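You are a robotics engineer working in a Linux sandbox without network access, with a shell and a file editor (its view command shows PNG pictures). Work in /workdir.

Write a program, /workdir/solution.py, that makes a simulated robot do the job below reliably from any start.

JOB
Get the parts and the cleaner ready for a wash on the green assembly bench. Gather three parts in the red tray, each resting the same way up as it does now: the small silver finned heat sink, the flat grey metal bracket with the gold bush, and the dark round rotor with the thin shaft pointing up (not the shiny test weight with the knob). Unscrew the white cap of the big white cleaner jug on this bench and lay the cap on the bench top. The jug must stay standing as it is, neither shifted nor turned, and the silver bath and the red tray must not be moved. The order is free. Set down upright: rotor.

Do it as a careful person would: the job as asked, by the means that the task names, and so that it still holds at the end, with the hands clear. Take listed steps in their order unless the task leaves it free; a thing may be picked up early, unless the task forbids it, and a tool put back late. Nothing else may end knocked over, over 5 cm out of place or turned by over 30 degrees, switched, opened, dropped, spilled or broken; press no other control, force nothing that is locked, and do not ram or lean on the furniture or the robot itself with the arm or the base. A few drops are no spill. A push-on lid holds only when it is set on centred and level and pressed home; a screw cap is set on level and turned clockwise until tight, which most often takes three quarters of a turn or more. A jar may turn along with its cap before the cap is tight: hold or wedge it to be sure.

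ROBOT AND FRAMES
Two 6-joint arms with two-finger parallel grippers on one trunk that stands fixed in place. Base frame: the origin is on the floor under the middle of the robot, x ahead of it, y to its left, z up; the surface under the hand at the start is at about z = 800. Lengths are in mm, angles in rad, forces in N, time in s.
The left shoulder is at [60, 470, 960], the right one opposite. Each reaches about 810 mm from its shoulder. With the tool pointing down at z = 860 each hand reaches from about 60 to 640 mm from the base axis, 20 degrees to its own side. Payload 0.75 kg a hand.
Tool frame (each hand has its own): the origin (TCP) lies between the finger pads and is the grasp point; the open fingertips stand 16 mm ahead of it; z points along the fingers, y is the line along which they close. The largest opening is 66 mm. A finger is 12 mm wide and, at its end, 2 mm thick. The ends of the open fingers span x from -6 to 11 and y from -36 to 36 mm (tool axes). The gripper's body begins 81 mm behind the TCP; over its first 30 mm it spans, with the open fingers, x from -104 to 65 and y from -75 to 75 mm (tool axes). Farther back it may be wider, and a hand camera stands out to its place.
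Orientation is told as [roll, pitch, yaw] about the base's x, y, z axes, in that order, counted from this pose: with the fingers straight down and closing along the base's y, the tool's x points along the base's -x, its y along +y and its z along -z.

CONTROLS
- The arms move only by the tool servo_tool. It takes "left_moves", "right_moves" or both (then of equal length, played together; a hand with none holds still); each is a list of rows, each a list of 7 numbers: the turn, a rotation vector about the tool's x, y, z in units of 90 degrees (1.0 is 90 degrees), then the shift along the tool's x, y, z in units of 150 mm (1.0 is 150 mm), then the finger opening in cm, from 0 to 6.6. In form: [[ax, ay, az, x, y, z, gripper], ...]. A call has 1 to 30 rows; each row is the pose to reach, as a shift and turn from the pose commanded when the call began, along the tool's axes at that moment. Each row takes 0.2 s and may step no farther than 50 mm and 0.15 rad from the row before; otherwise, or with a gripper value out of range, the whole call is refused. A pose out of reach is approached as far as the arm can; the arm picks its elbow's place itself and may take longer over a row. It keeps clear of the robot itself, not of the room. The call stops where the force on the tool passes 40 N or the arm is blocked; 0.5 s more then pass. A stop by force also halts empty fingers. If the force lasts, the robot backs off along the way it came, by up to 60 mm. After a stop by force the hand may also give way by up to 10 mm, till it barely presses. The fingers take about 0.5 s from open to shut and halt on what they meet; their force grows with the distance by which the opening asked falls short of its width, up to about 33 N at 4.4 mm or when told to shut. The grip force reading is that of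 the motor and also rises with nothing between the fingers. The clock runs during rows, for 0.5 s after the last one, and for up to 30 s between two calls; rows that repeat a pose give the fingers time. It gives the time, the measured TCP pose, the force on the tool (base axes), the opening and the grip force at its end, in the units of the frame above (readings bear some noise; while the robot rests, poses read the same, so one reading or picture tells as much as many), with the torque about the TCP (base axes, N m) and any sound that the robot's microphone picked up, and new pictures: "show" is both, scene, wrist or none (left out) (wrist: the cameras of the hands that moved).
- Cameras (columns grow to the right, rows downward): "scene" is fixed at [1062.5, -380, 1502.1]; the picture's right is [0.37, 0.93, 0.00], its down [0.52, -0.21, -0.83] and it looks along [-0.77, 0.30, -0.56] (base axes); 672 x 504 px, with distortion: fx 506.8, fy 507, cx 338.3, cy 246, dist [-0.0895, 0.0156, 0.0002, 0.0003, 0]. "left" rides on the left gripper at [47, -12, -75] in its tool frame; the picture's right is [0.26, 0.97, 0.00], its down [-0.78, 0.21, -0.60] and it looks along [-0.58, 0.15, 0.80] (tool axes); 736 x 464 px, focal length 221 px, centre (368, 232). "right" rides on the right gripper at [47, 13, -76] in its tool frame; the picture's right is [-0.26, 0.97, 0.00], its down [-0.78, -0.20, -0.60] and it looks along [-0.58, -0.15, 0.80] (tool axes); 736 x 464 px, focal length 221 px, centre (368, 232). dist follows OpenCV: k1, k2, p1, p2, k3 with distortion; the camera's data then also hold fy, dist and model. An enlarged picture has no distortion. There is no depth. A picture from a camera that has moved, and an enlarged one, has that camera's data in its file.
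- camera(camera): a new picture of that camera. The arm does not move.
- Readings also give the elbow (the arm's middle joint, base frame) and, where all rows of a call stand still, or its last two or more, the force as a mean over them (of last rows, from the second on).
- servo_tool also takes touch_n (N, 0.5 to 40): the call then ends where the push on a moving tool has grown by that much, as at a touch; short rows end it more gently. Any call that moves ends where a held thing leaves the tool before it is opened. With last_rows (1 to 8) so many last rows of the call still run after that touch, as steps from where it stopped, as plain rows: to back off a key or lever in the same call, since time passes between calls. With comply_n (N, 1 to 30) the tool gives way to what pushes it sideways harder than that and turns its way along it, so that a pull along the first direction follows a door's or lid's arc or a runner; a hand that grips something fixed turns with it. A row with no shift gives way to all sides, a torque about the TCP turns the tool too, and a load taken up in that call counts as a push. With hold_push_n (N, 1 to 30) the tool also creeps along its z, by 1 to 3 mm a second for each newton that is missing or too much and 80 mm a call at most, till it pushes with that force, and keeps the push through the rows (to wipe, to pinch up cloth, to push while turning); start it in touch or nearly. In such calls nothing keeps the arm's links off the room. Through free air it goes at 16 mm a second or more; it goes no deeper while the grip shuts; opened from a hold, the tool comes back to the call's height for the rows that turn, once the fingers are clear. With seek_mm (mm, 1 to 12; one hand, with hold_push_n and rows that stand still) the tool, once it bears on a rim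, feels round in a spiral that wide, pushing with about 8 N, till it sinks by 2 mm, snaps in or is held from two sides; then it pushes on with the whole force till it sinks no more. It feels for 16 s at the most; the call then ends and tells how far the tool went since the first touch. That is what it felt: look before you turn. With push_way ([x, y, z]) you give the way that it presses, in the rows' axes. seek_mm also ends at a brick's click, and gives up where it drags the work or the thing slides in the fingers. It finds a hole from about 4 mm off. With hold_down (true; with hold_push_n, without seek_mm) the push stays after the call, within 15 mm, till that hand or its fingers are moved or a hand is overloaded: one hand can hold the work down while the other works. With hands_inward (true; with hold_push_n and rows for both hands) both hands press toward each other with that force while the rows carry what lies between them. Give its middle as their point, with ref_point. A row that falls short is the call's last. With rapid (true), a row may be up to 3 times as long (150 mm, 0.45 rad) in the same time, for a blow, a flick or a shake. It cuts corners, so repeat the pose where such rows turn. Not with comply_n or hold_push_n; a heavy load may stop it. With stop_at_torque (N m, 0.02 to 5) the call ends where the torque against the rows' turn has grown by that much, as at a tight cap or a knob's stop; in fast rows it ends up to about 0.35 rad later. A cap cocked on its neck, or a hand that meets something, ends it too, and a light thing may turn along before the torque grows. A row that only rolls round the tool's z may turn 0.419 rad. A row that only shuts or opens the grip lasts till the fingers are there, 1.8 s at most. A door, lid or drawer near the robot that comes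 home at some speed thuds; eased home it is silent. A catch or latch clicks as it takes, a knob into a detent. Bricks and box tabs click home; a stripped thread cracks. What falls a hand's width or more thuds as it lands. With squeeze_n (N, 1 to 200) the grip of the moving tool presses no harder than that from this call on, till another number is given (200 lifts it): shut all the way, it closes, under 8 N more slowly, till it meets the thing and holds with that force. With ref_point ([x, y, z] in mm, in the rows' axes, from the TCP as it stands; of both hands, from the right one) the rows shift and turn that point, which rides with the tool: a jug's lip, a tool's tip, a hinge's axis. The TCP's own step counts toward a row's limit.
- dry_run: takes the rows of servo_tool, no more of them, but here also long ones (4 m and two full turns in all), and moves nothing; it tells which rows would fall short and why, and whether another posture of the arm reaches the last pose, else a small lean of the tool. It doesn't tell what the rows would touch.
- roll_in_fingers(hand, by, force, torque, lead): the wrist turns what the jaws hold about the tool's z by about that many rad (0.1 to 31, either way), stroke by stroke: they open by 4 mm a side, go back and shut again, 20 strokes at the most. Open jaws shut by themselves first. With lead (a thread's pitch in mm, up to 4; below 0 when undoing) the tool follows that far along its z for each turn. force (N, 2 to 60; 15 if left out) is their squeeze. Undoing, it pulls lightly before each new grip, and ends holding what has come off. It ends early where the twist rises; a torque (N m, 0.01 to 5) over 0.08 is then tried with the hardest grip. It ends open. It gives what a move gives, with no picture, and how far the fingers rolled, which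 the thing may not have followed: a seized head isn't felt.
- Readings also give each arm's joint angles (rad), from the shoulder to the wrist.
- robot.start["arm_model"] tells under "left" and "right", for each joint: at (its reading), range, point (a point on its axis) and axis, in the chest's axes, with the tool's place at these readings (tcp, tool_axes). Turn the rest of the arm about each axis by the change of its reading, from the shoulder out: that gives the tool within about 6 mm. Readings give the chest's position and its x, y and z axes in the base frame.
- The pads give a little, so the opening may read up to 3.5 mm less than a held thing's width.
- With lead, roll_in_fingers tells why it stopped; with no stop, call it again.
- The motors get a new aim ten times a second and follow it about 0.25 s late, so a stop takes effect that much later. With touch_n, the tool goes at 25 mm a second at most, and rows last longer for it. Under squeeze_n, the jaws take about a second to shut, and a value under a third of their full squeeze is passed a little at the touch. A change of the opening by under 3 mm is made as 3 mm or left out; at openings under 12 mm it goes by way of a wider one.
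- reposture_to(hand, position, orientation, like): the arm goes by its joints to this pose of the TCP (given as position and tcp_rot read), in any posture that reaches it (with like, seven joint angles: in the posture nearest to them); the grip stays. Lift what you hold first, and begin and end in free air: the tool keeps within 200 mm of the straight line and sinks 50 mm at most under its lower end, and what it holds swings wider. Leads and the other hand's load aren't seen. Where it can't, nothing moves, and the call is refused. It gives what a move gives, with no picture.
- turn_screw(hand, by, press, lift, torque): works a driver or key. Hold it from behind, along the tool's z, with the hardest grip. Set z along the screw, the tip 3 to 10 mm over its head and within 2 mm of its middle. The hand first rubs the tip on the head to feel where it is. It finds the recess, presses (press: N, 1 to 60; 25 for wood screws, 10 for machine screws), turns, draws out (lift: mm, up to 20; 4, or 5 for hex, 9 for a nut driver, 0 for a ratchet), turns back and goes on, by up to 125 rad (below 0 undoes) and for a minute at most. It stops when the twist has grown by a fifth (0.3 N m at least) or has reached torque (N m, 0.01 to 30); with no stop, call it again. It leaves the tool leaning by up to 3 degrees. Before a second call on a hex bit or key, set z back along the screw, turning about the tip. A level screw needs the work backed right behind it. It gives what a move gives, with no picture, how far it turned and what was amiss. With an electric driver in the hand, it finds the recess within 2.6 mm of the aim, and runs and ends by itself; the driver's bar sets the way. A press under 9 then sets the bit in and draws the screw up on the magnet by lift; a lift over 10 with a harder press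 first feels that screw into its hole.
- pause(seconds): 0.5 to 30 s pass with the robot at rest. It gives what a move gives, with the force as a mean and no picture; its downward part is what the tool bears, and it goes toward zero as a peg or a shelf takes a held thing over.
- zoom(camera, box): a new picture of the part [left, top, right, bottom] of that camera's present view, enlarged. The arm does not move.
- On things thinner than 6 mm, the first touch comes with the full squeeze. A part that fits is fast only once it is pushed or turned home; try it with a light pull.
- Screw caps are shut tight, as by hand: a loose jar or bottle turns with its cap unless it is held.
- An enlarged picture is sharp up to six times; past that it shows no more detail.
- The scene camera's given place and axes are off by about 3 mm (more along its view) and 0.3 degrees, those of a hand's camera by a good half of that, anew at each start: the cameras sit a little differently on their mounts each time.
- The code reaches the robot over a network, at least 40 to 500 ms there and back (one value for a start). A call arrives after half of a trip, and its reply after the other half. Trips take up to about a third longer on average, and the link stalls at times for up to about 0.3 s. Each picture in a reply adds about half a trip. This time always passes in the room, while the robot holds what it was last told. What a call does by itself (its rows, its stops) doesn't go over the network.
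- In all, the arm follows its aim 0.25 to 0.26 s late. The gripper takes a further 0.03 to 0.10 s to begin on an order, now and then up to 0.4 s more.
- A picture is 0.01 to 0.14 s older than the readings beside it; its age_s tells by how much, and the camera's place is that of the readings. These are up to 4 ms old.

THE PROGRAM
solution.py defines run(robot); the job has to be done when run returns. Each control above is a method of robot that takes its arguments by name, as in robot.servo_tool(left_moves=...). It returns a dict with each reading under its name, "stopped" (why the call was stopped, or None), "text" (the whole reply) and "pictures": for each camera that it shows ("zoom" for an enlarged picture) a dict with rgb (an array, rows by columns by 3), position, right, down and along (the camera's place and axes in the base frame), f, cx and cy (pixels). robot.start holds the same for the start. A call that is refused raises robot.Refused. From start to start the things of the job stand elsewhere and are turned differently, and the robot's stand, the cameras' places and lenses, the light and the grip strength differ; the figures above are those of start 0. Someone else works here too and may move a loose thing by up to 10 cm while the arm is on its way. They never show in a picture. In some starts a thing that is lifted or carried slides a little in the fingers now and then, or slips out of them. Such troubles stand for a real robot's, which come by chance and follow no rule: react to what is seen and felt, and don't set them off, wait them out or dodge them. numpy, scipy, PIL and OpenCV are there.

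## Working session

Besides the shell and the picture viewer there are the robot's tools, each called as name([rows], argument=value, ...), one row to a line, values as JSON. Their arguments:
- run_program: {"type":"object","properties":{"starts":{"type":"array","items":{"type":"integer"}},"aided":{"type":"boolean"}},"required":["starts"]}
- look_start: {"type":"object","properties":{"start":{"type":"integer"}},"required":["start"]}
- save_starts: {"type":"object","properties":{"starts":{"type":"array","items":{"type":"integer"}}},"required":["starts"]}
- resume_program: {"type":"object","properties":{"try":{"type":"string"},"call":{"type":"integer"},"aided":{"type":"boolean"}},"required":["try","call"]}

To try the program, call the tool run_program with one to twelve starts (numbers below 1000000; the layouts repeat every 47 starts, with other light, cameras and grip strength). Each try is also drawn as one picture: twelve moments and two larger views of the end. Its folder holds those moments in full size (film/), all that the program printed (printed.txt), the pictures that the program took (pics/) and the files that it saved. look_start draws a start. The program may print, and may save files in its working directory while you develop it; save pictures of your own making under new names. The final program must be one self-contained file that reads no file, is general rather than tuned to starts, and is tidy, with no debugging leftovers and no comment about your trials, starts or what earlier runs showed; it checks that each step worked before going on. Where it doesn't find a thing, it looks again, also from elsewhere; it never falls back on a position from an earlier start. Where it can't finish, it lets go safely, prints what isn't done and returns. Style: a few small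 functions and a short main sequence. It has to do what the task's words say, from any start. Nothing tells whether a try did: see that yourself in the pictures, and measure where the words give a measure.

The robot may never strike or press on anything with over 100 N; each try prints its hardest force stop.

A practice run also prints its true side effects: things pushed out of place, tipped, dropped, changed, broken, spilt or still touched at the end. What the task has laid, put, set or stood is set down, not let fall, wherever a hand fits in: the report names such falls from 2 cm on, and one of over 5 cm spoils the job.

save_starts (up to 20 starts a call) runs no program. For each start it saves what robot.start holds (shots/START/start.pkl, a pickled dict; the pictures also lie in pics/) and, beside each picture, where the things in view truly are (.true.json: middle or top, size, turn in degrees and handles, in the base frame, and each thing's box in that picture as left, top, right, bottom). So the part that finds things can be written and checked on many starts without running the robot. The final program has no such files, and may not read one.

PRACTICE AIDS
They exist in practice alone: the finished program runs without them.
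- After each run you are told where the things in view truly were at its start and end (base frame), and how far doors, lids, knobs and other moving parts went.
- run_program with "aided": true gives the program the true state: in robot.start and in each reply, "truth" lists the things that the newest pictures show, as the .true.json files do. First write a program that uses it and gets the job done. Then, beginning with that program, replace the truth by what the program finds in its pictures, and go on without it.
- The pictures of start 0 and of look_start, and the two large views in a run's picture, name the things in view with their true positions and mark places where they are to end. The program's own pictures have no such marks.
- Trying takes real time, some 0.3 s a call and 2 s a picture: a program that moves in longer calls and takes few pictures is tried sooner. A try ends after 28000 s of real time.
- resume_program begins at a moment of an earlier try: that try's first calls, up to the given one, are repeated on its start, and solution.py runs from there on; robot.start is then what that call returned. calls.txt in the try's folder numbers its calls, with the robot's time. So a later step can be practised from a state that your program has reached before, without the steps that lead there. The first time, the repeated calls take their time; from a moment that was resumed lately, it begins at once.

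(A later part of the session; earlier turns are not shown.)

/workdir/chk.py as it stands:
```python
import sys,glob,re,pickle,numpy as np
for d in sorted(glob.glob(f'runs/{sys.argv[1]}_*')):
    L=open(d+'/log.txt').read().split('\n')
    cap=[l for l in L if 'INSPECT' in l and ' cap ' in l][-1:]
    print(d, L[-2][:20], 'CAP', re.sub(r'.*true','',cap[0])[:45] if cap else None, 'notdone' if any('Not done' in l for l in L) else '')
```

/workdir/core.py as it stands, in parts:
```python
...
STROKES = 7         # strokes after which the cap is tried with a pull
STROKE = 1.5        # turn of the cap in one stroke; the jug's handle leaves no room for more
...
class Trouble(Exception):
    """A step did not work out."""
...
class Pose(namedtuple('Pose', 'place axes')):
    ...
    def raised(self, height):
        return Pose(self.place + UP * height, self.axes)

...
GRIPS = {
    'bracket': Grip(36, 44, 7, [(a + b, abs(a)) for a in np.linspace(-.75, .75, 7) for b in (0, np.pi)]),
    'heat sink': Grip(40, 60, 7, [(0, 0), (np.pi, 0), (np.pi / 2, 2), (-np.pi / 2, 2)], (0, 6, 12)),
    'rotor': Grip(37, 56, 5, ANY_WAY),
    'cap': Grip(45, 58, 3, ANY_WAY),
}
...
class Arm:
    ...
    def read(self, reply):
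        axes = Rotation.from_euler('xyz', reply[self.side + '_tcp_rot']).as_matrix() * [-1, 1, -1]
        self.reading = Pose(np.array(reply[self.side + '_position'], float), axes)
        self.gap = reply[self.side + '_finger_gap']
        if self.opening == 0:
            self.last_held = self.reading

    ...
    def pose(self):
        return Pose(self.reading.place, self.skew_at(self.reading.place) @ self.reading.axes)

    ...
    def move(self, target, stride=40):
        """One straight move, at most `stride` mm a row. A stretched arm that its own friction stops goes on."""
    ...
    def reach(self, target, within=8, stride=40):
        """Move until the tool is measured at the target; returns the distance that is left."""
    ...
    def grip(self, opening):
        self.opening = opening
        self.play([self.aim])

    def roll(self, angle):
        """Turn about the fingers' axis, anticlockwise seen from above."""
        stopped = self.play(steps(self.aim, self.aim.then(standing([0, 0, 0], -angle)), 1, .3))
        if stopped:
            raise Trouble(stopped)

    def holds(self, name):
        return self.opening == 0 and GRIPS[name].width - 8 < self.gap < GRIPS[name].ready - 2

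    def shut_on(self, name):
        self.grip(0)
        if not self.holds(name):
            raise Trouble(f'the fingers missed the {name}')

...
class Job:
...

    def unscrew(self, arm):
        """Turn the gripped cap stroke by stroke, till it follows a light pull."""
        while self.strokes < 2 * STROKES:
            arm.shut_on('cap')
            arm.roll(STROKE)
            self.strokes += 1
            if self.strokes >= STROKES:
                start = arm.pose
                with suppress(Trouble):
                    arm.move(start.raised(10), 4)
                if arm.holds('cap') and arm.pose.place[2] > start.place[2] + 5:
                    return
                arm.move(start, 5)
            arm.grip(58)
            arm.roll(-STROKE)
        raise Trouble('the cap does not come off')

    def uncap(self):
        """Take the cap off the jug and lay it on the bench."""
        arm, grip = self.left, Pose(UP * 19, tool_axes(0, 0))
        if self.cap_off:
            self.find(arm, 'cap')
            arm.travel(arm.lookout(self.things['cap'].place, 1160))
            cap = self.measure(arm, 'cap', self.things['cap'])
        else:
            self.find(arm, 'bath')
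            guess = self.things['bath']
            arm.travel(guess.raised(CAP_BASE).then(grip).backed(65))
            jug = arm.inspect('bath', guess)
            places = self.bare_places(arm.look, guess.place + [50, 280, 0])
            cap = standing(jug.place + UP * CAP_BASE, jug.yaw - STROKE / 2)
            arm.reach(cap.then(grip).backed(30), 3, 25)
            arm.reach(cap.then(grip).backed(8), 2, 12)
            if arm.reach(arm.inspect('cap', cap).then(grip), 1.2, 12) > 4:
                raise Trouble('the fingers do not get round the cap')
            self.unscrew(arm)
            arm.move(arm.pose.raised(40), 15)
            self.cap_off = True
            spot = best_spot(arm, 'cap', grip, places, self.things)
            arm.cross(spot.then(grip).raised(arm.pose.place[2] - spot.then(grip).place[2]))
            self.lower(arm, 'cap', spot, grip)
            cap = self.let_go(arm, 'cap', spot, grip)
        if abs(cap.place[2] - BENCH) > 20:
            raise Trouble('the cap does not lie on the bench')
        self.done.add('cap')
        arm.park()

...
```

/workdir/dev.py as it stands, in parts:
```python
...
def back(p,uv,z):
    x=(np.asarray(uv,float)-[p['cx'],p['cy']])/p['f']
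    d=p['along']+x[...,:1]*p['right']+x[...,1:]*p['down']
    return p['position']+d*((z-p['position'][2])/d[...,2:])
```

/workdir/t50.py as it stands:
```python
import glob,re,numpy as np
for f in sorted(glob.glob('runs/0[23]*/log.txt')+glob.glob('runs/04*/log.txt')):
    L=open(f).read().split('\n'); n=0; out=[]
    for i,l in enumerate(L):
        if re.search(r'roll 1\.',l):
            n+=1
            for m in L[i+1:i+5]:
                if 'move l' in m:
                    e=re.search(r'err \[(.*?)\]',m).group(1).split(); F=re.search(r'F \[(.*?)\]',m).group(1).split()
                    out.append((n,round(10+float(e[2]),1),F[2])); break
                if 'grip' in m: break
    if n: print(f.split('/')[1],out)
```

```bash
cd /workdir; cp core.py core_v10.py; python - <<'E'
s=open('core.py').read()
old=s[s.index("    def unscrew(self, arm):"):s.index("    def uncap(self):")]
new='''    def cap_follows(self, arm):
        """Pull lightly on the gripped cap; if it stays on the jug, the hand goes back."""
        start = arm.pose
        for pull in (10, 16):
            with suppress(Trouble):
                arm.move(start.raised(pull), 4)
            if arm.holds('cap') and arm.pose.place[2] > start.place[2] + pull / 2:
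                return True
        arm.grip(GRIPS['cap'].ready)
        arm.reach(start, 3, 5)
        return False

    def unscrew(self, arm):
        """Turn the gripped cap stroke by stroke, till it follows a light pull."""
        while self.strokes < 2 * STROKES:
            arm.shut_on('cap')
            arm.roll(STROKE)
            self.strokes += 1
            if self.strokes >= STROKES and self.cap_follows(arm):
                return
            arm.grip(GRIPS['cap'].ready)
            arm.roll(-STROKE)
        raise Trouble('the cap does not come off')

'''
s=s.replace(old,new); open('core.py','w').write(s)
E
cat mkc.sh; cat mk.sh
```

```text
#!/bin/sh
# cap only
./mk.sh; printf "\ndef survey(j): j.done.update(PARTS)\nJob.survey = survey\n" >> solution.py
#!/bin/sh
cat core.py dbg.py > solution.py
```

```bash
cd /workdir; python - <<'E'
s=open('core.py').read()
old=s[s.index("    def cap_follows(self, arm):"):s.index("    def unscrew(self, arm):")]
new='''    def cap_follows(self, arm):
        """Pull lightly on the gripped cap; if it does not come along, the hand goes back."""
        start = arm.pose
        for pull in (10, 16):
            with suppress(Trouble):
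                arm.move(start.raised(pull), 4)
            if not arm.holds('cap'):
                raise Trouble('the cap has slipped out of the fingers')
            if arm.pose.place[2] > start.place[2] + pull / 2:
                return True
        arm.move(start, 5)
        return False

'''
s=s.replace(old,new); open('core.py','w').write(s)
E
./mk.sh; python -c "import ast;ast.parse(open('solution.py').read())"
```

```text
(no output)
```

run_program(starts=[43,90,56,54,68,63,36,19], aided=true)

```text
start 43: the program ran to its end; ended at 288 s after 186 calls; force stops 0; side effects: none; picture: runs/042_start43/film.png
truly, at the start (base frame, mm): heat sink middle [516.0, -308.0, 811.0], turned 155.0 degrees; tray middle [559.0, 33.0, 811.0], turned -6.0 degrees; bracket middle [692.0, -237.0, 811.0], turned 42.0 degrees; magnet rotor middle [755.0, -320.0, 825.0], turned -78.0 degrees; cleaner jug middle [549.0, 282.0, 997.0], turned 0.0 degrees; assembly bench top top [804.0, 450.0, 800.0], turned -90.0 degrees; cleaner jug cap middle [504.0, 282.0, 1108.0], turned 0.0 degrees; ultrasonic bath middle [545.0, 286.0, 890.0], turned 0.0 degrees
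truly, at the end (base frame, mm): heat sink middle [495.0, 4.0, 815.0], turned -121.0 degrees; tray middle [559.0, 33.0, 811.0], turned -6.0 degrees; bracket middle [590.0, 20.0, 815.0], turned 44.0 degrees; magnet rotor middle [506.0, 79.0, 829.0], turned -18.0 degrees; cleaner jug middle [551.0, 285.0, 997.0], turned -1.0 degrees; assembly bench top top [804.0, 450.0, 800.0], turned -90.0 degrees; cleaner jug cap middle [505.0, 515.0, 811.0], turned -149.0 degrees; ultrasonic bath middle [545.0, 286.0, 890.0], turned 0.0 degrees
truly, parts that move: control unit screw slides from 0 (shut) to 6 (open) mm: 0 at the start, 0 to 6 on the way, 6 at the end; control unit lid turns from 0 (shut) to 110 (open) degrees: -0 at the start, -0 to -0 on the way, -0 at the end; control unit lid turns from 0 (shut) to 110 (open) degrees: -0 at the start, -0 to -0 on the way, -0 at the end; control unit lid turns from 0 (shut) to 110 (open) degrees: -0 at the start, -0 to -0 on the way, -0 at the end; bracket bush slides from 0 (shut) to 8 (open) mm: 0 at the start, 0 to 0 on the way, 0 at the end; ultrasonic bath timer knob turns from 0 (shut) to 270 (open) degrees: 0 at the start, 0 to 0 on the way, 0 at the end; ultrasonic bath power button slides from 0 (shut) to 2 (open) mm: -0 at the start, -0 to -0 on the way, -0 at the end; connector pin row slides from 0 (shut) to 6 (open) mm: 0 at the start, 0 to 0 on the way, 0 at the end

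start 90: the program ran to its end; ended at 239 s after 165 calls; force stops 0; side effects: none; picture: runs/042_start90/film.png
truly, at the start (base frame, mm): heat sink middle [516.0, -308.0, 811.0], turned 155.0 degrees; tray middle [559.0, 33.0, 811.0], turned -6.0 degrees; bracket middle [692.0, -237.0, 811.0], turned 42.0 degrees; magnet rotor middle [755.0, -320.0, 825.0], turned -78.0 degrees; cleaner jug middle [549.0, 282.0, 997.0], turned 0.0 degrees; assembly bench top top [804.0, 450.0, 800.0], turned -90.0 degrees; cleaner jug cap middle [504.0, 282.0, 1108.0], turned 0.0 degrees; ultrasonic bath middle [545.0, 286.0, 890.0], turned 0.0 degrees
truly, at the end (base frame, mm): heat sink middle [481.0, 20.0, 815.0], turned -164.0 degrees; tray middle [559.0, 33.0, 811.0], turned -6.0 degrees; bracket middle [586.0, 14.0, 815.0], turned 59.0 degrees; magnet rotor middle [532.0, 71.0, 829.0], turned -18.0 degrees; cleaner jug middle [548.0, 282.0, 997.0], turned 0.0 degrees; assembly bench top top [804.0, 450.0, 800.0], turned -90.0 degrees; cleaner jug cap middle [506.0, 515.0, 811.0], turned -164.0 degrees; ultrasonic bath middle [545.0, 286.0, 890.0], turned 0.0 degrees
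truly, parts that move: ultrasonic bath timer knob turns from 0 (shut) to 270 (open) degrees: 0 at the start, 0 to 0 on the way, 0 at the end; ultrasonic bath power button slides from 0 (shut) to 2 (open) mm: -0 at the start, -0 to -0 on the way, -0 at the end; control unit screw slides from 0 (shut) to 6 (open) mm: 0 at the start, 0 to 6 on the way, 0 at the end; control unit lid turns from 0 (shut) to 110 (open) degrees: -0 at the start, -0 to -0 on the way, -0 at the end; control unit lid turns from 0 (shut) to 110 (open) degrees: -0 at the start, -0 to -0 on the way, -0 at the end; control unit lid turns from 0 (shut) to 110 (open) degrees: -0 at the start, -0 to -0 on the way, -0 at the end; bracket bush slides from 0 (shut) to 8 (open) mm: 0 at the start, 0 to 0 on the way, 0 at the end; connector pin row slides from 0 (shut) to 6 (open) mm: 0 at the start, 0 to 0 on the way, 0 at the end

start 56: the program ran to its end; ended at 304 s after 172 calls; force stops 1, the hardest at 40 N; side effects: none; picture: runs/042_start56/film.png
truly, at the start (base frame, mm): heat sink middle [578.0, -320.0, 811.0], turned 88.0 degrees; tray middle [507.0, 18.0, 811.0], turned -140.0 degrees; bracket middle [667.0, -349.0, 811.0], turned 53.0 degrees; magnet rotor middle [737.0, -191.0, 825.0], turned 38.0 degrees; cleaner jug middle [499.0, 288.0, 997.0], turned 0.0 degrees; assembly bench top top [754.0, 500.0, 800.0], turned -90.0 degrees; cleaner jug cap middle [454.0, 288.0, 1108.0], turned 0.0 degrees; ultrasonic bath middle [495.0, 292.0, 890.0], turned 0.0 degrees
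truly, at the end (base frame, mm): heat sink middle [463.0, -55.0, 815.0], turned 59.0 degrees; tray middle [507.0, 18.0, 811.0], turned -140.0 degrees; bracket middle [493.0, 22.0, 815.0], turned 59.0 degrees; magnet rotor middle [567.0, 28.0, 829.0], turned 64.0 degrees; cleaner jug middle [499.0, 288.0, 997.0], turned 0.0 degrees; assembly bench top top [754.0, 500.0, 800.0], turned -90.0 degrees; cleaner jug cap middle [445.0, 509.0, 811.0], turned -164.0 degrees; ultrasonic bath middle [495.0, 292.0, 890.0], turned 0.0 degrees
truly, parts that move: ultrasonic bath timer knob turns from 0 (shut) to 270 (open) degrees: 0 at the start, 0 to 0 on the way, 0 at the end; ultrasonic bath power button slides from 0 (shut) to 2 (open) mm: -0 at the start, -0 to -0 on the way, -0 at the end; control unit screw slides from 0 (shut) to 6 (open) mm: 0 at the start, 0 to 6 on the way, 6 at the end; control unit lid turns from 0 (shut) to 110 (open) degrees: -0 at the start, -0 to -0 on the way, -0 at the end; bracket bush slides from 0 (shut) to 8 (open) mm: 0 at the start, 0 to 0 on the way, 0 at the end; connector pin row slides from 0 (shut) to 6 (open) mm: 0 at the start, 0 to 0 on the way, 0 at the end; ioniser power switch turns from 0 (shut) to 90 (open) degrees: 0 at the start, 0 to 0 on the way, 0 at the end; ioniser rotor turns from 0 (shut) to 360 (open) degrees: -0 at the start, -0 to -0 on the way, -0 at the end

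start 54: the program ran to its end; ended at 299 s after 178 calls; force stops 0; side effects: none; picture: runs/042_start54/film.png
truly, at the start (base frame, mm): heat sink middle [523.0, -164.0, 811.0], turned -77.0 degrees; tray middle [455.0, 62.0, 811.0], turned 81.0 degrees; bracket middle [557.0, -311.0, 811.0], turned -115.0 degrees; magnet rotor middle [731.0, -336.0, 825.0], turned -173.0 degrees; cleaner jug middle [499.0, 294.0, 997.0], turned 0.0 degrees; assembly bench top top [754.0, 400.0, 800.0], turned -90.0 degrees; cleaner jug cap middle [454.0, 295.0, 1108.0], turned 0.0 degrees; ultrasonic bath middle [495.0, 298.0, 890.0], turned 0.0 degrees; bracket bush middle [557.0, -311.0, 823.0], slid to 0.0 (shut 0.0, open 8.0)
truly, at the end (base frame, mm): heat sink middle [418.0, 13.0, 815.0], turned 179.0 degrees; tray middle [455.0, 62.0, 811.0], turned 81.0 degrees; bracket middle [450.0, 103.0, 815.0], turned -122.0 degrees; magnet rotor middle [484.0, -12.0, 829.0], turned -175.0 degrees; cleaner jug middle [499.0, 295.0, 997.0], turned 0.0 degrees; assembly bench top top [754.0, 400.0, 800.0], turned -90.0 degrees; ultrasonic bath middle [495.0, 298.0, 890.0], turned 0.0 degrees; cleaner jug cap middle [466.0, 518.0, 811.0], turned -160.0 degrees
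truly, parts that move: bracket bush slides from 0 (shut) to 8 (open) mm: 0 at the start, 0 to 0 on the way, 0 at the end; ultrasonic bath timer knob turns from 0 (shut) to 270 (open) degrees: 0 at the start, 0 to 0 on the way, 0 at the end; ultrasonic bath power button slides from 0 (shut) to 2 (open) mm: -0 at the start, -0 to -0 on the way, -0 at the end; control unit screw slides from 0 (shut) to 6 (open) mm: 0 at the start, 0 to 6 on the way, 0 at the end; control unit lid turns from 0 (shut) to 110 (open) degrees: -0 at the start, -0 to -0 on the way, -0 at the end; control unit lid turns from 0 (shut) to 110 (open) degrees: -0 at the start, -0 to -0 on the way, -0 at the end; control unit lid turns from 0 (shut) to 110 (open) degrees: -0 at the start, -0 to -0 on the way, -0 at the end; connector pin row slides from 0 (shut) to 6 (open) mm: 0 at the start, 0 to 0 on the way, 0 at the end

start 68: the program ran to its end; ended at 333 s after 277 calls; force stops 1, the hardest at 40 N; side effects: none; picture: runs/042_start68/film.png
truly, at the start (base frame, mm): heat sink middle [392.0, -330.0, 811.0], turned 121.0 degrees; tray middle [460.0, -82.0, 811.0], turned 161.0 degrees; bracket middle [638.0, -316.0, 811.0], turned 80.0 degrees; magnet rotor middle [743.0, -294.0, 825.0], turned 10.0 degrees; cleaner jug middle [449.0, 213.0, 997.0], turned 0.0 degrees; assembly bench top top [704.0, 400.0, 800.0], turned -90.0 degrees; cleaner jug cap middle [404.0, 213.0, 1108.0], turned 0.0 degrees; ultrasonic bath middle [445.0, 217.0, 890.0], turned 0.0 degrees
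truly, at the end (base frame, mm): heat sink middle [473.0, -105.0, 815.0], turned -76.0 degrees; tray middle [460.0, -82.0, 811.0], turned 161.0 degrees; bracket middle [414.0, -72.0, 815.0], turned 44.0 degrees; magnet rotor middle [534.0, -92.0, 829.0], turned -10.0 degrees; cleaner jug middle [448.0, 213.0, 997.0], turned 0.0 degrees; assembly bench top top [704.0, 400.0, 800.0], turned -90.0 degrees; ultrasonic bath middle [445.0, 217.0, 890.0], turned 0.0 degrees
truly, parts that move: ultrasonic bath timer knob turns from 0 (shut) to 270 (open) degrees: 0 at the start, 0 to 0 on the way, 0 at the end; ultrasonic bath power button slides from 0 (shut) to 2 (open) mm: -0 at the start, -0 to -0 on the way, -0 at the end; control unit screw slides from 0 (shut) to 6 (open) mm: 0 at the start, 0 to 6 on the way, 6 at the end; control unit lid turns from 0 (shut) to 110 (open) degrees: -0 at the start, -0 to -0 on the way, -0 at the end; bracket bush slides from 0 (shut) to 8 (open) mm: 0 at the start, 0 to 0 on the way, 0 at the end; connector pin row slides from 0 (shut) to 6 (open) mm: 0 at the start, 0 to 0 on the way, 0 at the end; ioniser power switch turns from 0 (shut) to 90 (open) degrees: 0 at the start, 0 to 0 on the way, 0 at the end; ioniser rotor turns from 0 (shut) to 360 (open) degrees: -0 at the start, -0 to -0 on the way, -0 at the end
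The step "gather" did not work out: stopped in row 6 (right hand): the held thing left the tool; the commanded pose is now the measured one

start 63: the program ran to its end; ended at 250 s after 181 calls; force stops 0; side effects: none; picture: runs/042_start63/film.png
truly, at the start (base frame, mm): heat sink middle [381.0, -295.0, 811.0], turned -144.0 degrees; tray middle [454.0, 36.0, 811.0], turned -148.0 degrees; bracket middle [519.0, -276.0, 811.0], turned -95.0 degrees; magnet rotor middle [711.0, -137.0, 825.0], turned 14.0 degrees; cleaner jug middle [449.0, 341.0, 997.0], turned 0.0 degrees; assembly bench top top [704.0, 550.0, 800.0], turned -90.0 degrees; cleaner jug cap middle [404.0, 341.0, 1108.0], turned 0.0 degrees; ultrasonic bath middle [445.0, 345.0, 890.0], turned 0.0 degrees; ultrasonic bath timer knob middle [479.0, 248.0, 832.0], turned to 0.0 degrees (shut 0.0, open 270.0); bracket bush middle [519.0, -276.0, 823.0], slid to 0.0 (shut 0.0, open 8.0)
truly, at the end (base frame, mm): heat sink middle [380.0, 1.0, 815.0], turned -149.0 degrees; tray middle [453.0, 36.0, 811.0], turned -148.0 degrees; bracket middle [436.0, 21.0, 815.0], turned -73.0 degrees; magnet rotor middle [477.0, 101.0, 829.0], turned 60.0 degrees; cleaner jug middle [449.0, 342.0, 997.0], turned -1.0 degrees; assembly bench top top [704.0, 550.0, 800.0], turned -90.0 degrees; ultrasonic bath middle [445.0, 345.0, 890.0], turned 0.0 degrees; cleaner jug cap middle [400.0, 575.0, 811.0], turned -149.0 degrees; ultrasonic bath timer knob middle [479.0, 248.0, 832.0], turned to 0.0 degrees (shut 0.0, open 270.0)
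truly, parts that move: ultrasonic bath timer knob turns from 0 (shut) to 270 (open) degrees: 0 at the start, 0 to 0 on the way, 0 at the end; bracket bush slides from 0 (shut) to 8 (open) mm: 0 at the start, 0 to 0 on the way, 0 at the end; ultrasonic bath power button slides from 0 (shut) to 2 (open) mm: -0 at the start, -0 to -0 on the way, -0 at the end; control unit screw slides from 0 (shut) to 6 (open) mm: 0 at the start, 0 to 6 on the way, 6 at the end; control unit lid turns from 0 (shut) to 110 (open) degrees: -0 at the start, -0 to -0 on the way, -0 at the end; control unit lid turns from 0 (shut) to 110 (open) degrees: -0 at the start, -0 to -0 on the way, -0 at the end; control unit lid turns from 0 (shut) to 110 (open) degrees: -0 at the start, -0 to -0 on the way, -0 at the end; connector pin row slides from 0 (shut) to 6 (open) mm: 0 at the start, 0 to 0 on the way, 0 at the end

start 36: the program ran to its end; ended at 275 s after 184 calls; force stops 0; side effects: none; picture: runs/042_start36/film.png
truly, at the start (base frame, mm): heat sink middle [480.0, -255.0, 811.0], turned 80.0 degrees; tray middle [523.0, 60.0, 811.0], turned 106.0 degrees; bracket middle [507.0, -356.0, 811.0], turned 145.0 degrees; magnet rotor middle [720.0, -306.0, 825.0], turned -90.0 degrees; cleaner jug middle [499.0, 296.0, 997.0], turned 0.0 degrees; assembly bench top top [754.0, 400.0, 800.0], turned -90.0 degrees; cleaner jug cap middle [454.0, 296.0, 1108.0], turned 0.0 degrees; ultrasonic bath middle [495.0, 300.0, 890.0], turned 0.0 degrees; bracket bush middle [507.0, -356.0, 823.0], slid to 0.0 (shut 0.0, open 8.0)
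truly, at the end (base frame, mm): heat sink middle [500.0, -7.0, 815.0], turned 15.0 degrees; tray middle [523.0, 60.0, 811.0], turned 106.0 degrees; bracket middle [515.0, 78.0, 815.0], turned -136.0 degrees; magnet rotor middle [575.0, 3.0, 829.0], turned -75.0 degrees; cleaner jug middle [498.0, 297.0, 997.0], turned 0.0 degrees; assembly bench top top [754.0, 400.0, 800.0], turned -90.0 degrees; ultrasonic bath middle [495.0, 300.0, 890.0], turned 0.0 degrees; cleaner jug cap middle [468.0, 519.0, 811.0], turned -177.0 degrees
truly, parts that move: bracket bush slides from 0 (shut) to 8 (open) mm: 0 at the start, 0 to 0 on the way, 0 at the end; ultrasonic bath timer knob turns from 0 (shut) to 270 (open) degrees: 0 at the start, 0 to 0 on the way, 0 at the end; ultrasonic bath power button slides from 0 (shut) to 2 (open) mm: -0 at the start, -0 to -0 on the way, -0 at the end; control unit screw slides from 0 (shut) to 6 (open) mm: 0 at the start, 0 to 6 on the way, 6 at the end; control unit lid turns from 0 (shut) to 110 (open) degrees: -0 at the start, -0 to -0 on the way, -0 at the end; control unit lid turns from 0 (shut) to 110 (open) degrees: -0 at the start, -0 to -0 on the way, -0 at the end; control unit lid turns from 0 (shut) to 110 (open) degrees: -0 at the start, -0 to -0 on the way, -0 at the end; connector pin row slides from 0 (shut) to 6 (open) mm: 0 at the start, 0 to 0 on the way, 0 at the end

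start 19: the program ran to its end; ended at 227 s after 180 calls; force stops 1, the hardest at 40 N; side effects: none; picture: runs/042_start19/film.png
truly, at the start (base frame, mm): heat sink middle [451.0, -191.0, 811.0], turned 117.0 degrees; tray middle [429.0, -20.0, 811.0], turned -14.0 degrees; bracket middle [429.0, -275.0, 811.0], turned 17.0 degrees; magnet rotor middle [619.0, -192.0, 825.0], turned -12.0 degrees; cleaner jug middle [449.0, 269.0, 997.0], turned 0.0 degrees; assembly bench top top [704.0, 450.0, 800.0], turned -90.0 degrees; cleaner jug cap middle [404.0, 270.0, 1108.0], turned 0.0 degrees; ultrasonic bath middle [445.0, 273.0, 890.0], turned 0.0 degrees; bracket bush middle [429.0, -275.0, 823.0], slid to 0.0 (shut 0.0, open 8.0)
truly, at the end (base frame, mm): heat sink middle [455.0, -52.0, 815.0], turned 60.0 degrees; tray middle [429.0, -20.0, 811.0], turned -14.0 degrees; bracket middle [377.0, -12.0, 815.0], turned 59.0 degrees; magnet rotor middle [475.0, 9.0, 829.0], turned 44.0 degrees; cleaner jug middle [449.0, 269.0, 997.0], turned 1.0 degrees; assembly bench top top [704.0, 450.0, 800.0], turned -90.0 degrees; ultrasonic bath middle [445.0, 273.0, 890.0], turned 0.0 degrees
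truly, parts that move: bracket bush slides from 0 (shut) to 8 (open) mm: 0 at the start, 0 to 0 on the way, 0 at the end; ultrasonic bath timer knob turns from 0 (shut) to 270 (open) degrees: 0 at the start, 0 to 0 on the way, 0 at the end; ultrasonic bath power button slides from 0 (shut) to 2 (open) mm: -0 at the start, -0 to -0 on the way, -0 at the end; control unit screw slides from 0 (shut) to 6 (open) mm: 0 at the start, 0 to 6 on the way, 6 at the end; control unit lid turns from 0 (shut) to 110 (open) degrees: -0 at the start, -0 to -0 on the way, -0 at the end; control unit lid turns from 0 (shut) to 110 (open) degrees: -0 at the start, -0 to -0 on the way, -0 at the end; control unit lid turns from 0 (shut) to 110 (open) degrees: -0 at the start, -0 to -0 on the way, -0 at the end; connector pin row slides from 0 (shut) to 6 (open) mm: 0 at the start, 0 to 0 on the way, 0 at the end
```

```bash
cd /workdir; python chk.py 042; python t50.py | grep 042; grep -h -E "MOVED|SAYS" runs/042_*/log.txt | cut -c1-170; grep -E "PLAN|SAYS|INSPECT|FIND" runs/042_start68/log.txt | cut -c1-170 | tail -32
```

```text
runs/042_start19 [180 227s] END CAP  [409.0, 502.0, 811.0] -165.0 tilt 0 skew [ 5 
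runs/042_start36 [184 275s] END CAP  [468.0, 519.0, 811.0] -177.0 tilt 0 skew [3. 
runs/042_start43 [186 288s] END CAP  [505.0, 515.0, 811.0] -149.0 tilt 0 skew [ 0 
runs/042_start54 [178 299s] END CAP  [466.0, 518.0, 811.0] -160.0 tilt 0 skew [0. 
runs/042_start56 [172 304s] END CAP  [445.0, 509.0, 811.0] -164.0 tilt 0 skew [ 0 
runs/042_start63 [181 250s] END CAP  [400.0, 575.0, 811.0] -149.0 tilt 0 skew [1. 
runs/042_start68 [277 333s] END CAP  [408.0, 440.0, 811.0] -163.0 tilt 0 skew [-0 
runs/042_start90 [165 238s] END CAP  [506.0, 515.0, 811.0] -164.0 tilt 0 skew [ 0 
042_start19 [(7, 10.1, '-13.')]
042_start36 [(7, 8.5, '-15.')]
042_start43 [(7, 10.3, '-6.')]
042_start54 [(7, 7.9, '-15.')]
042_start56 [(7, 8.2, '-16.')]
042_start63 [(7, 8.7, '-14.')]
042_start68 [(7, 11.2, '-18.')]
042_start90 [(7, 3.6, '0.')]
[96 130s] SAYS The step "gather" did not work out: stopped in row 6 (right hand): the held thing left the tool; the commanded pose is now the measured one
[62 85s] FIND bracket [0.93, 0.91, 0.91] [ 640.3 -318.8  800. ] 80 true [638.0, -316.0, 811.0] 80.0 tilt 0
[65 85s] FIND heat sink [0.88, 0.89, 0.38] [ 391.7 -333.   800. ] 121 true [392.0, -330.0, 811.0] 121.0 tilt 0
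[80 85s] FIND rotor [0.74, 0.75, 0.46, 0.64, 0.51, 0.5, 0.56, 0.51, 0.41, 0.77, 0.76, 0.53] [ 746.  -296.5  800. ] -0 true [743.0, -294.0, 825.0] 10.0 tilt 0
[84 110s] INSPECT 5 rotor [0.74, 0.74, 0.74, 0.74, 0.74, 0.74, 0.75, 0.74, 0.74] [ 739.1 -284.1  796. ] -0 guess [ 746.  -296.5  800. ] -0 true [743.0, -294.0, 825.0] 10.
[84 110s] PLAN rotor angle 15 lean 0.66 effort 11 7 spot [455.8 -37.5 800.1] 60 clear 11 14
[88 115s] INSPECT 6 rotor [0.72, 0.71, 0.71, 0.71, 0.72, 0.71, 0.72, 0.71, 0.72] [ 741.  -281.3  795.1] -0 guess [ 739.1 -284.1  796. ] -0 true [743.0, -294.0, 825.0] 10.
[96 130s] SAYS The step "gather" did not work out: stopped in row 6 (right hand): the held thing left the tool; the commanded pose is now the measured one
[104 138s] FIND tray [0.75, 0.75, 0.5] [461.8 -81.7 800. ] 161 true [460.0, -82.0, 811.0] 161.0 tilt 0
[107 143s] INSPECT 7 tray [0.94, 0.94, 0.94, 0.94, 0.94, 0.94, 0.71, 0.94, 0.78] [460.7 -80.2 796.4] 161 guess [461.8 -81.7 800. ] 161 true [460.0, -82.0, 811.0] 161.0 ti
[112 147s] FIND bracket [0.93, 0.9, 0.34] [ 639.2 -317.2  800. ] 80 true [638.0, -316.0, 811.0] 80.0 tilt 0
[115 147s] FIND heat sink [0.88, 0.88, 0.38] [ 390.6 -331.5  800. ] 121 true [392.0, -330.0, 811.0] 121.0 tilt 0
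[136 147s] FIND rotor [0.74, 0.73, 0.39, 0.61, 0.58, 0.49, 0.39, 0.76, 0.73, 0.45, 0.74, 0.73] [ 728.7 -235.9  800. ] -0 true [727.0, -236.0, 825.0] -10.0 tilt 0
[140 174s] INSPECT 8 heat sink [0.88] [ 397.5 -329.5  800.8] 123 guess [ 390.6 -331.5  800. ] 121 true [392.0, -330.0, 811.0] 121.0 tilt 0 skew [ 4.2 -2.1 -5.8]
[140 174s] PLAN heat sink angle 180 lean 0.11 effort 1 5 spot [ 473.  -105.7  800.4] -75 clear 97 23
[143 177s] INSPECT 9 heat sink [0.89] [ 397.7 -328.8  799.6] 123 guess [ 397.5 -329.5  800.8] 123 true [392.0, -330.0, 811.0] 121.0 tilt 0 skew [ 4.6 -2.6 -5.8]
[158 198s] INSPECT 10 heat sink [0.9] [ 473.3 -105.8  802.1] -76 guess [ 473.  -105.7  800.4] -75 true [472.0, -105.0, 815.0] -76.0 tilt 0 skew [ 4.  -1.5 -5.9]
[164 205s] FIND bracket [0.93, 0.91, 0.29] [ 639.3 -317.2  800. ] 80 true [638.0, -316.0, 811.0] 80.0 tilt 0
[185 205s] FIND rotor [0.74, 0.73, 0.5, 0.49, 0.6, 0.51, 0.74, 0.73, 0.47, 0.75, 0.73, 0.45] [ 728.7 -236.1  800. ] -0 true [727.0, -236.0, 825.0] -10.0 tilt 0
[189 228s] INSPECT 11 bracket [0.9] [ 634.3 -313.1  797.7] 80 guess [ 639.3 -317.2  800. ] 80 true [638.0, -316.0, 811.0] 80.0 tilt 0 skew [ 4.5  0.2 -5.9]
[189 228s] PLAN bracket angle -29 lean 0.22 effort 0 5 spot [413.4 -63.9 800.4] 45 clear 55 16
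[194 233s] INSPECT 12 bracket [0.85] [ 635.2 -311.7  797.5] 81 guess [ 634.3 -313.1  797.7] 80 true [638.0, -316.0, 811.0] 80.0 tilt 0 skew [ 4.9 -0.6 -5.9]
[210 256s] INSPECT 13 bracket [0.91] [413.4 -68.8 804.6] 45 guess [413.4 -63.9 800.4] 45 true [414.0, -72.0, 815.0] 44.0 tilt 0 skew [ 6.  -1.1 -5.9]
[235 261s] FIND rotor [0.76, 0.73, 0.4, 0.46, 0.67, 0.51, 0.76, 0.73, 0.74, 0.72, 0.41, 0.56] [ 728.7 -235.9  800. ] -0 true [727.0, -236.0, 825.0] -10.0 tilt 0
[239 282s] INSPECT 14 rotor [0.8, 0.8, 0.79, 0.79, 0.79, 0.79, 0.79, 0.78, 0.8] [ 723.  -225.5  795.8] 0 guess [ 728.7 -235.9  800. ] -0 true [727.0, -236.0, 825.0] -10.0
[239 282s] PLAN rotor angle 15 lean 0.66 effort 11 7 spot [533.4 -84.2 800.4] -0 clear 72 11
[244 288s] INSPECT 15 rotor [0.75, 0.75, 0.72, 0.75, 0.73, 0.73, 0.75, 0.72, 0.75] [ 724.7 -224.2  796.7] 0 guess [ 723.  -225.5  795.8] 0 true [727.0, -236.0, 825.0] -10
[262 313s] INSPECT 16 rotor [0.77, 0.77, 0.77, 0.77, 0.77, 0.77, 0.77, 0.77, 0.77] [532.4 -83.8 805.5] -0 guess [533.4 -84.2 800.4] -0 true [534.0, -92.0, 829.0] -10.0 ti
[268 320s] FIND tray [0.74, 0.75, 0.57] [460.8 -80.4 800. ] 161 true [460.0, -82.0, 811.0] 161.0 tilt 0
[272 326s] INSPECT 17 tray [0.94, 0.94, 0.94, 0.78, 0.94, 0.94, 0.78, 0.94, 0.94] [462.  -80.9 797. ] 161 guess [460.8 -80.4 800. ] 161 true [460.0, -82.0, 811.0] 161.0 t
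[273 326s] INSPECT 18 bracket [0.92] [416.  -72.2 806.1] 44 guess [413.4 -68.8 804.6] 45 true [414.0, -72.0, 815.0] 44.0 tilt 0 skew [ 6.2 -1.8 -5.9]
[274 326s] INSPECT 19 heat sink [0.88] [ 465.5 -106.7  794.8] -77 guess [ 473.3 -105.8  802.1] -76 true [473.0, -105.0, 815.0] -76.0 tilt 0 skew [ 7.4  1.  -6.1]
[275 326s] INSPECT 20 rotor [0.83, 0.83, 0.83, 0.83, 0.83, 0.83, 0.84, 0.83, 0.83] [527.4 -97.1 802.3] 0 guess [532.4 -83.8 805.5] -0 true [534.0, -92.0, 829.0] -10.0 til
```

```bash
cd /workdir; cp core.py solution.py; cp core.py final_v2.py; python -c "import solution"; awk 'length>120' solution.py | wc -l; grep -n -i -E "truth|open\(|pickle|debug" solution.py; python -m pyflakes solution.py 2>&1 | head
```

```text
0
python3.13: No module named pyflakes
```

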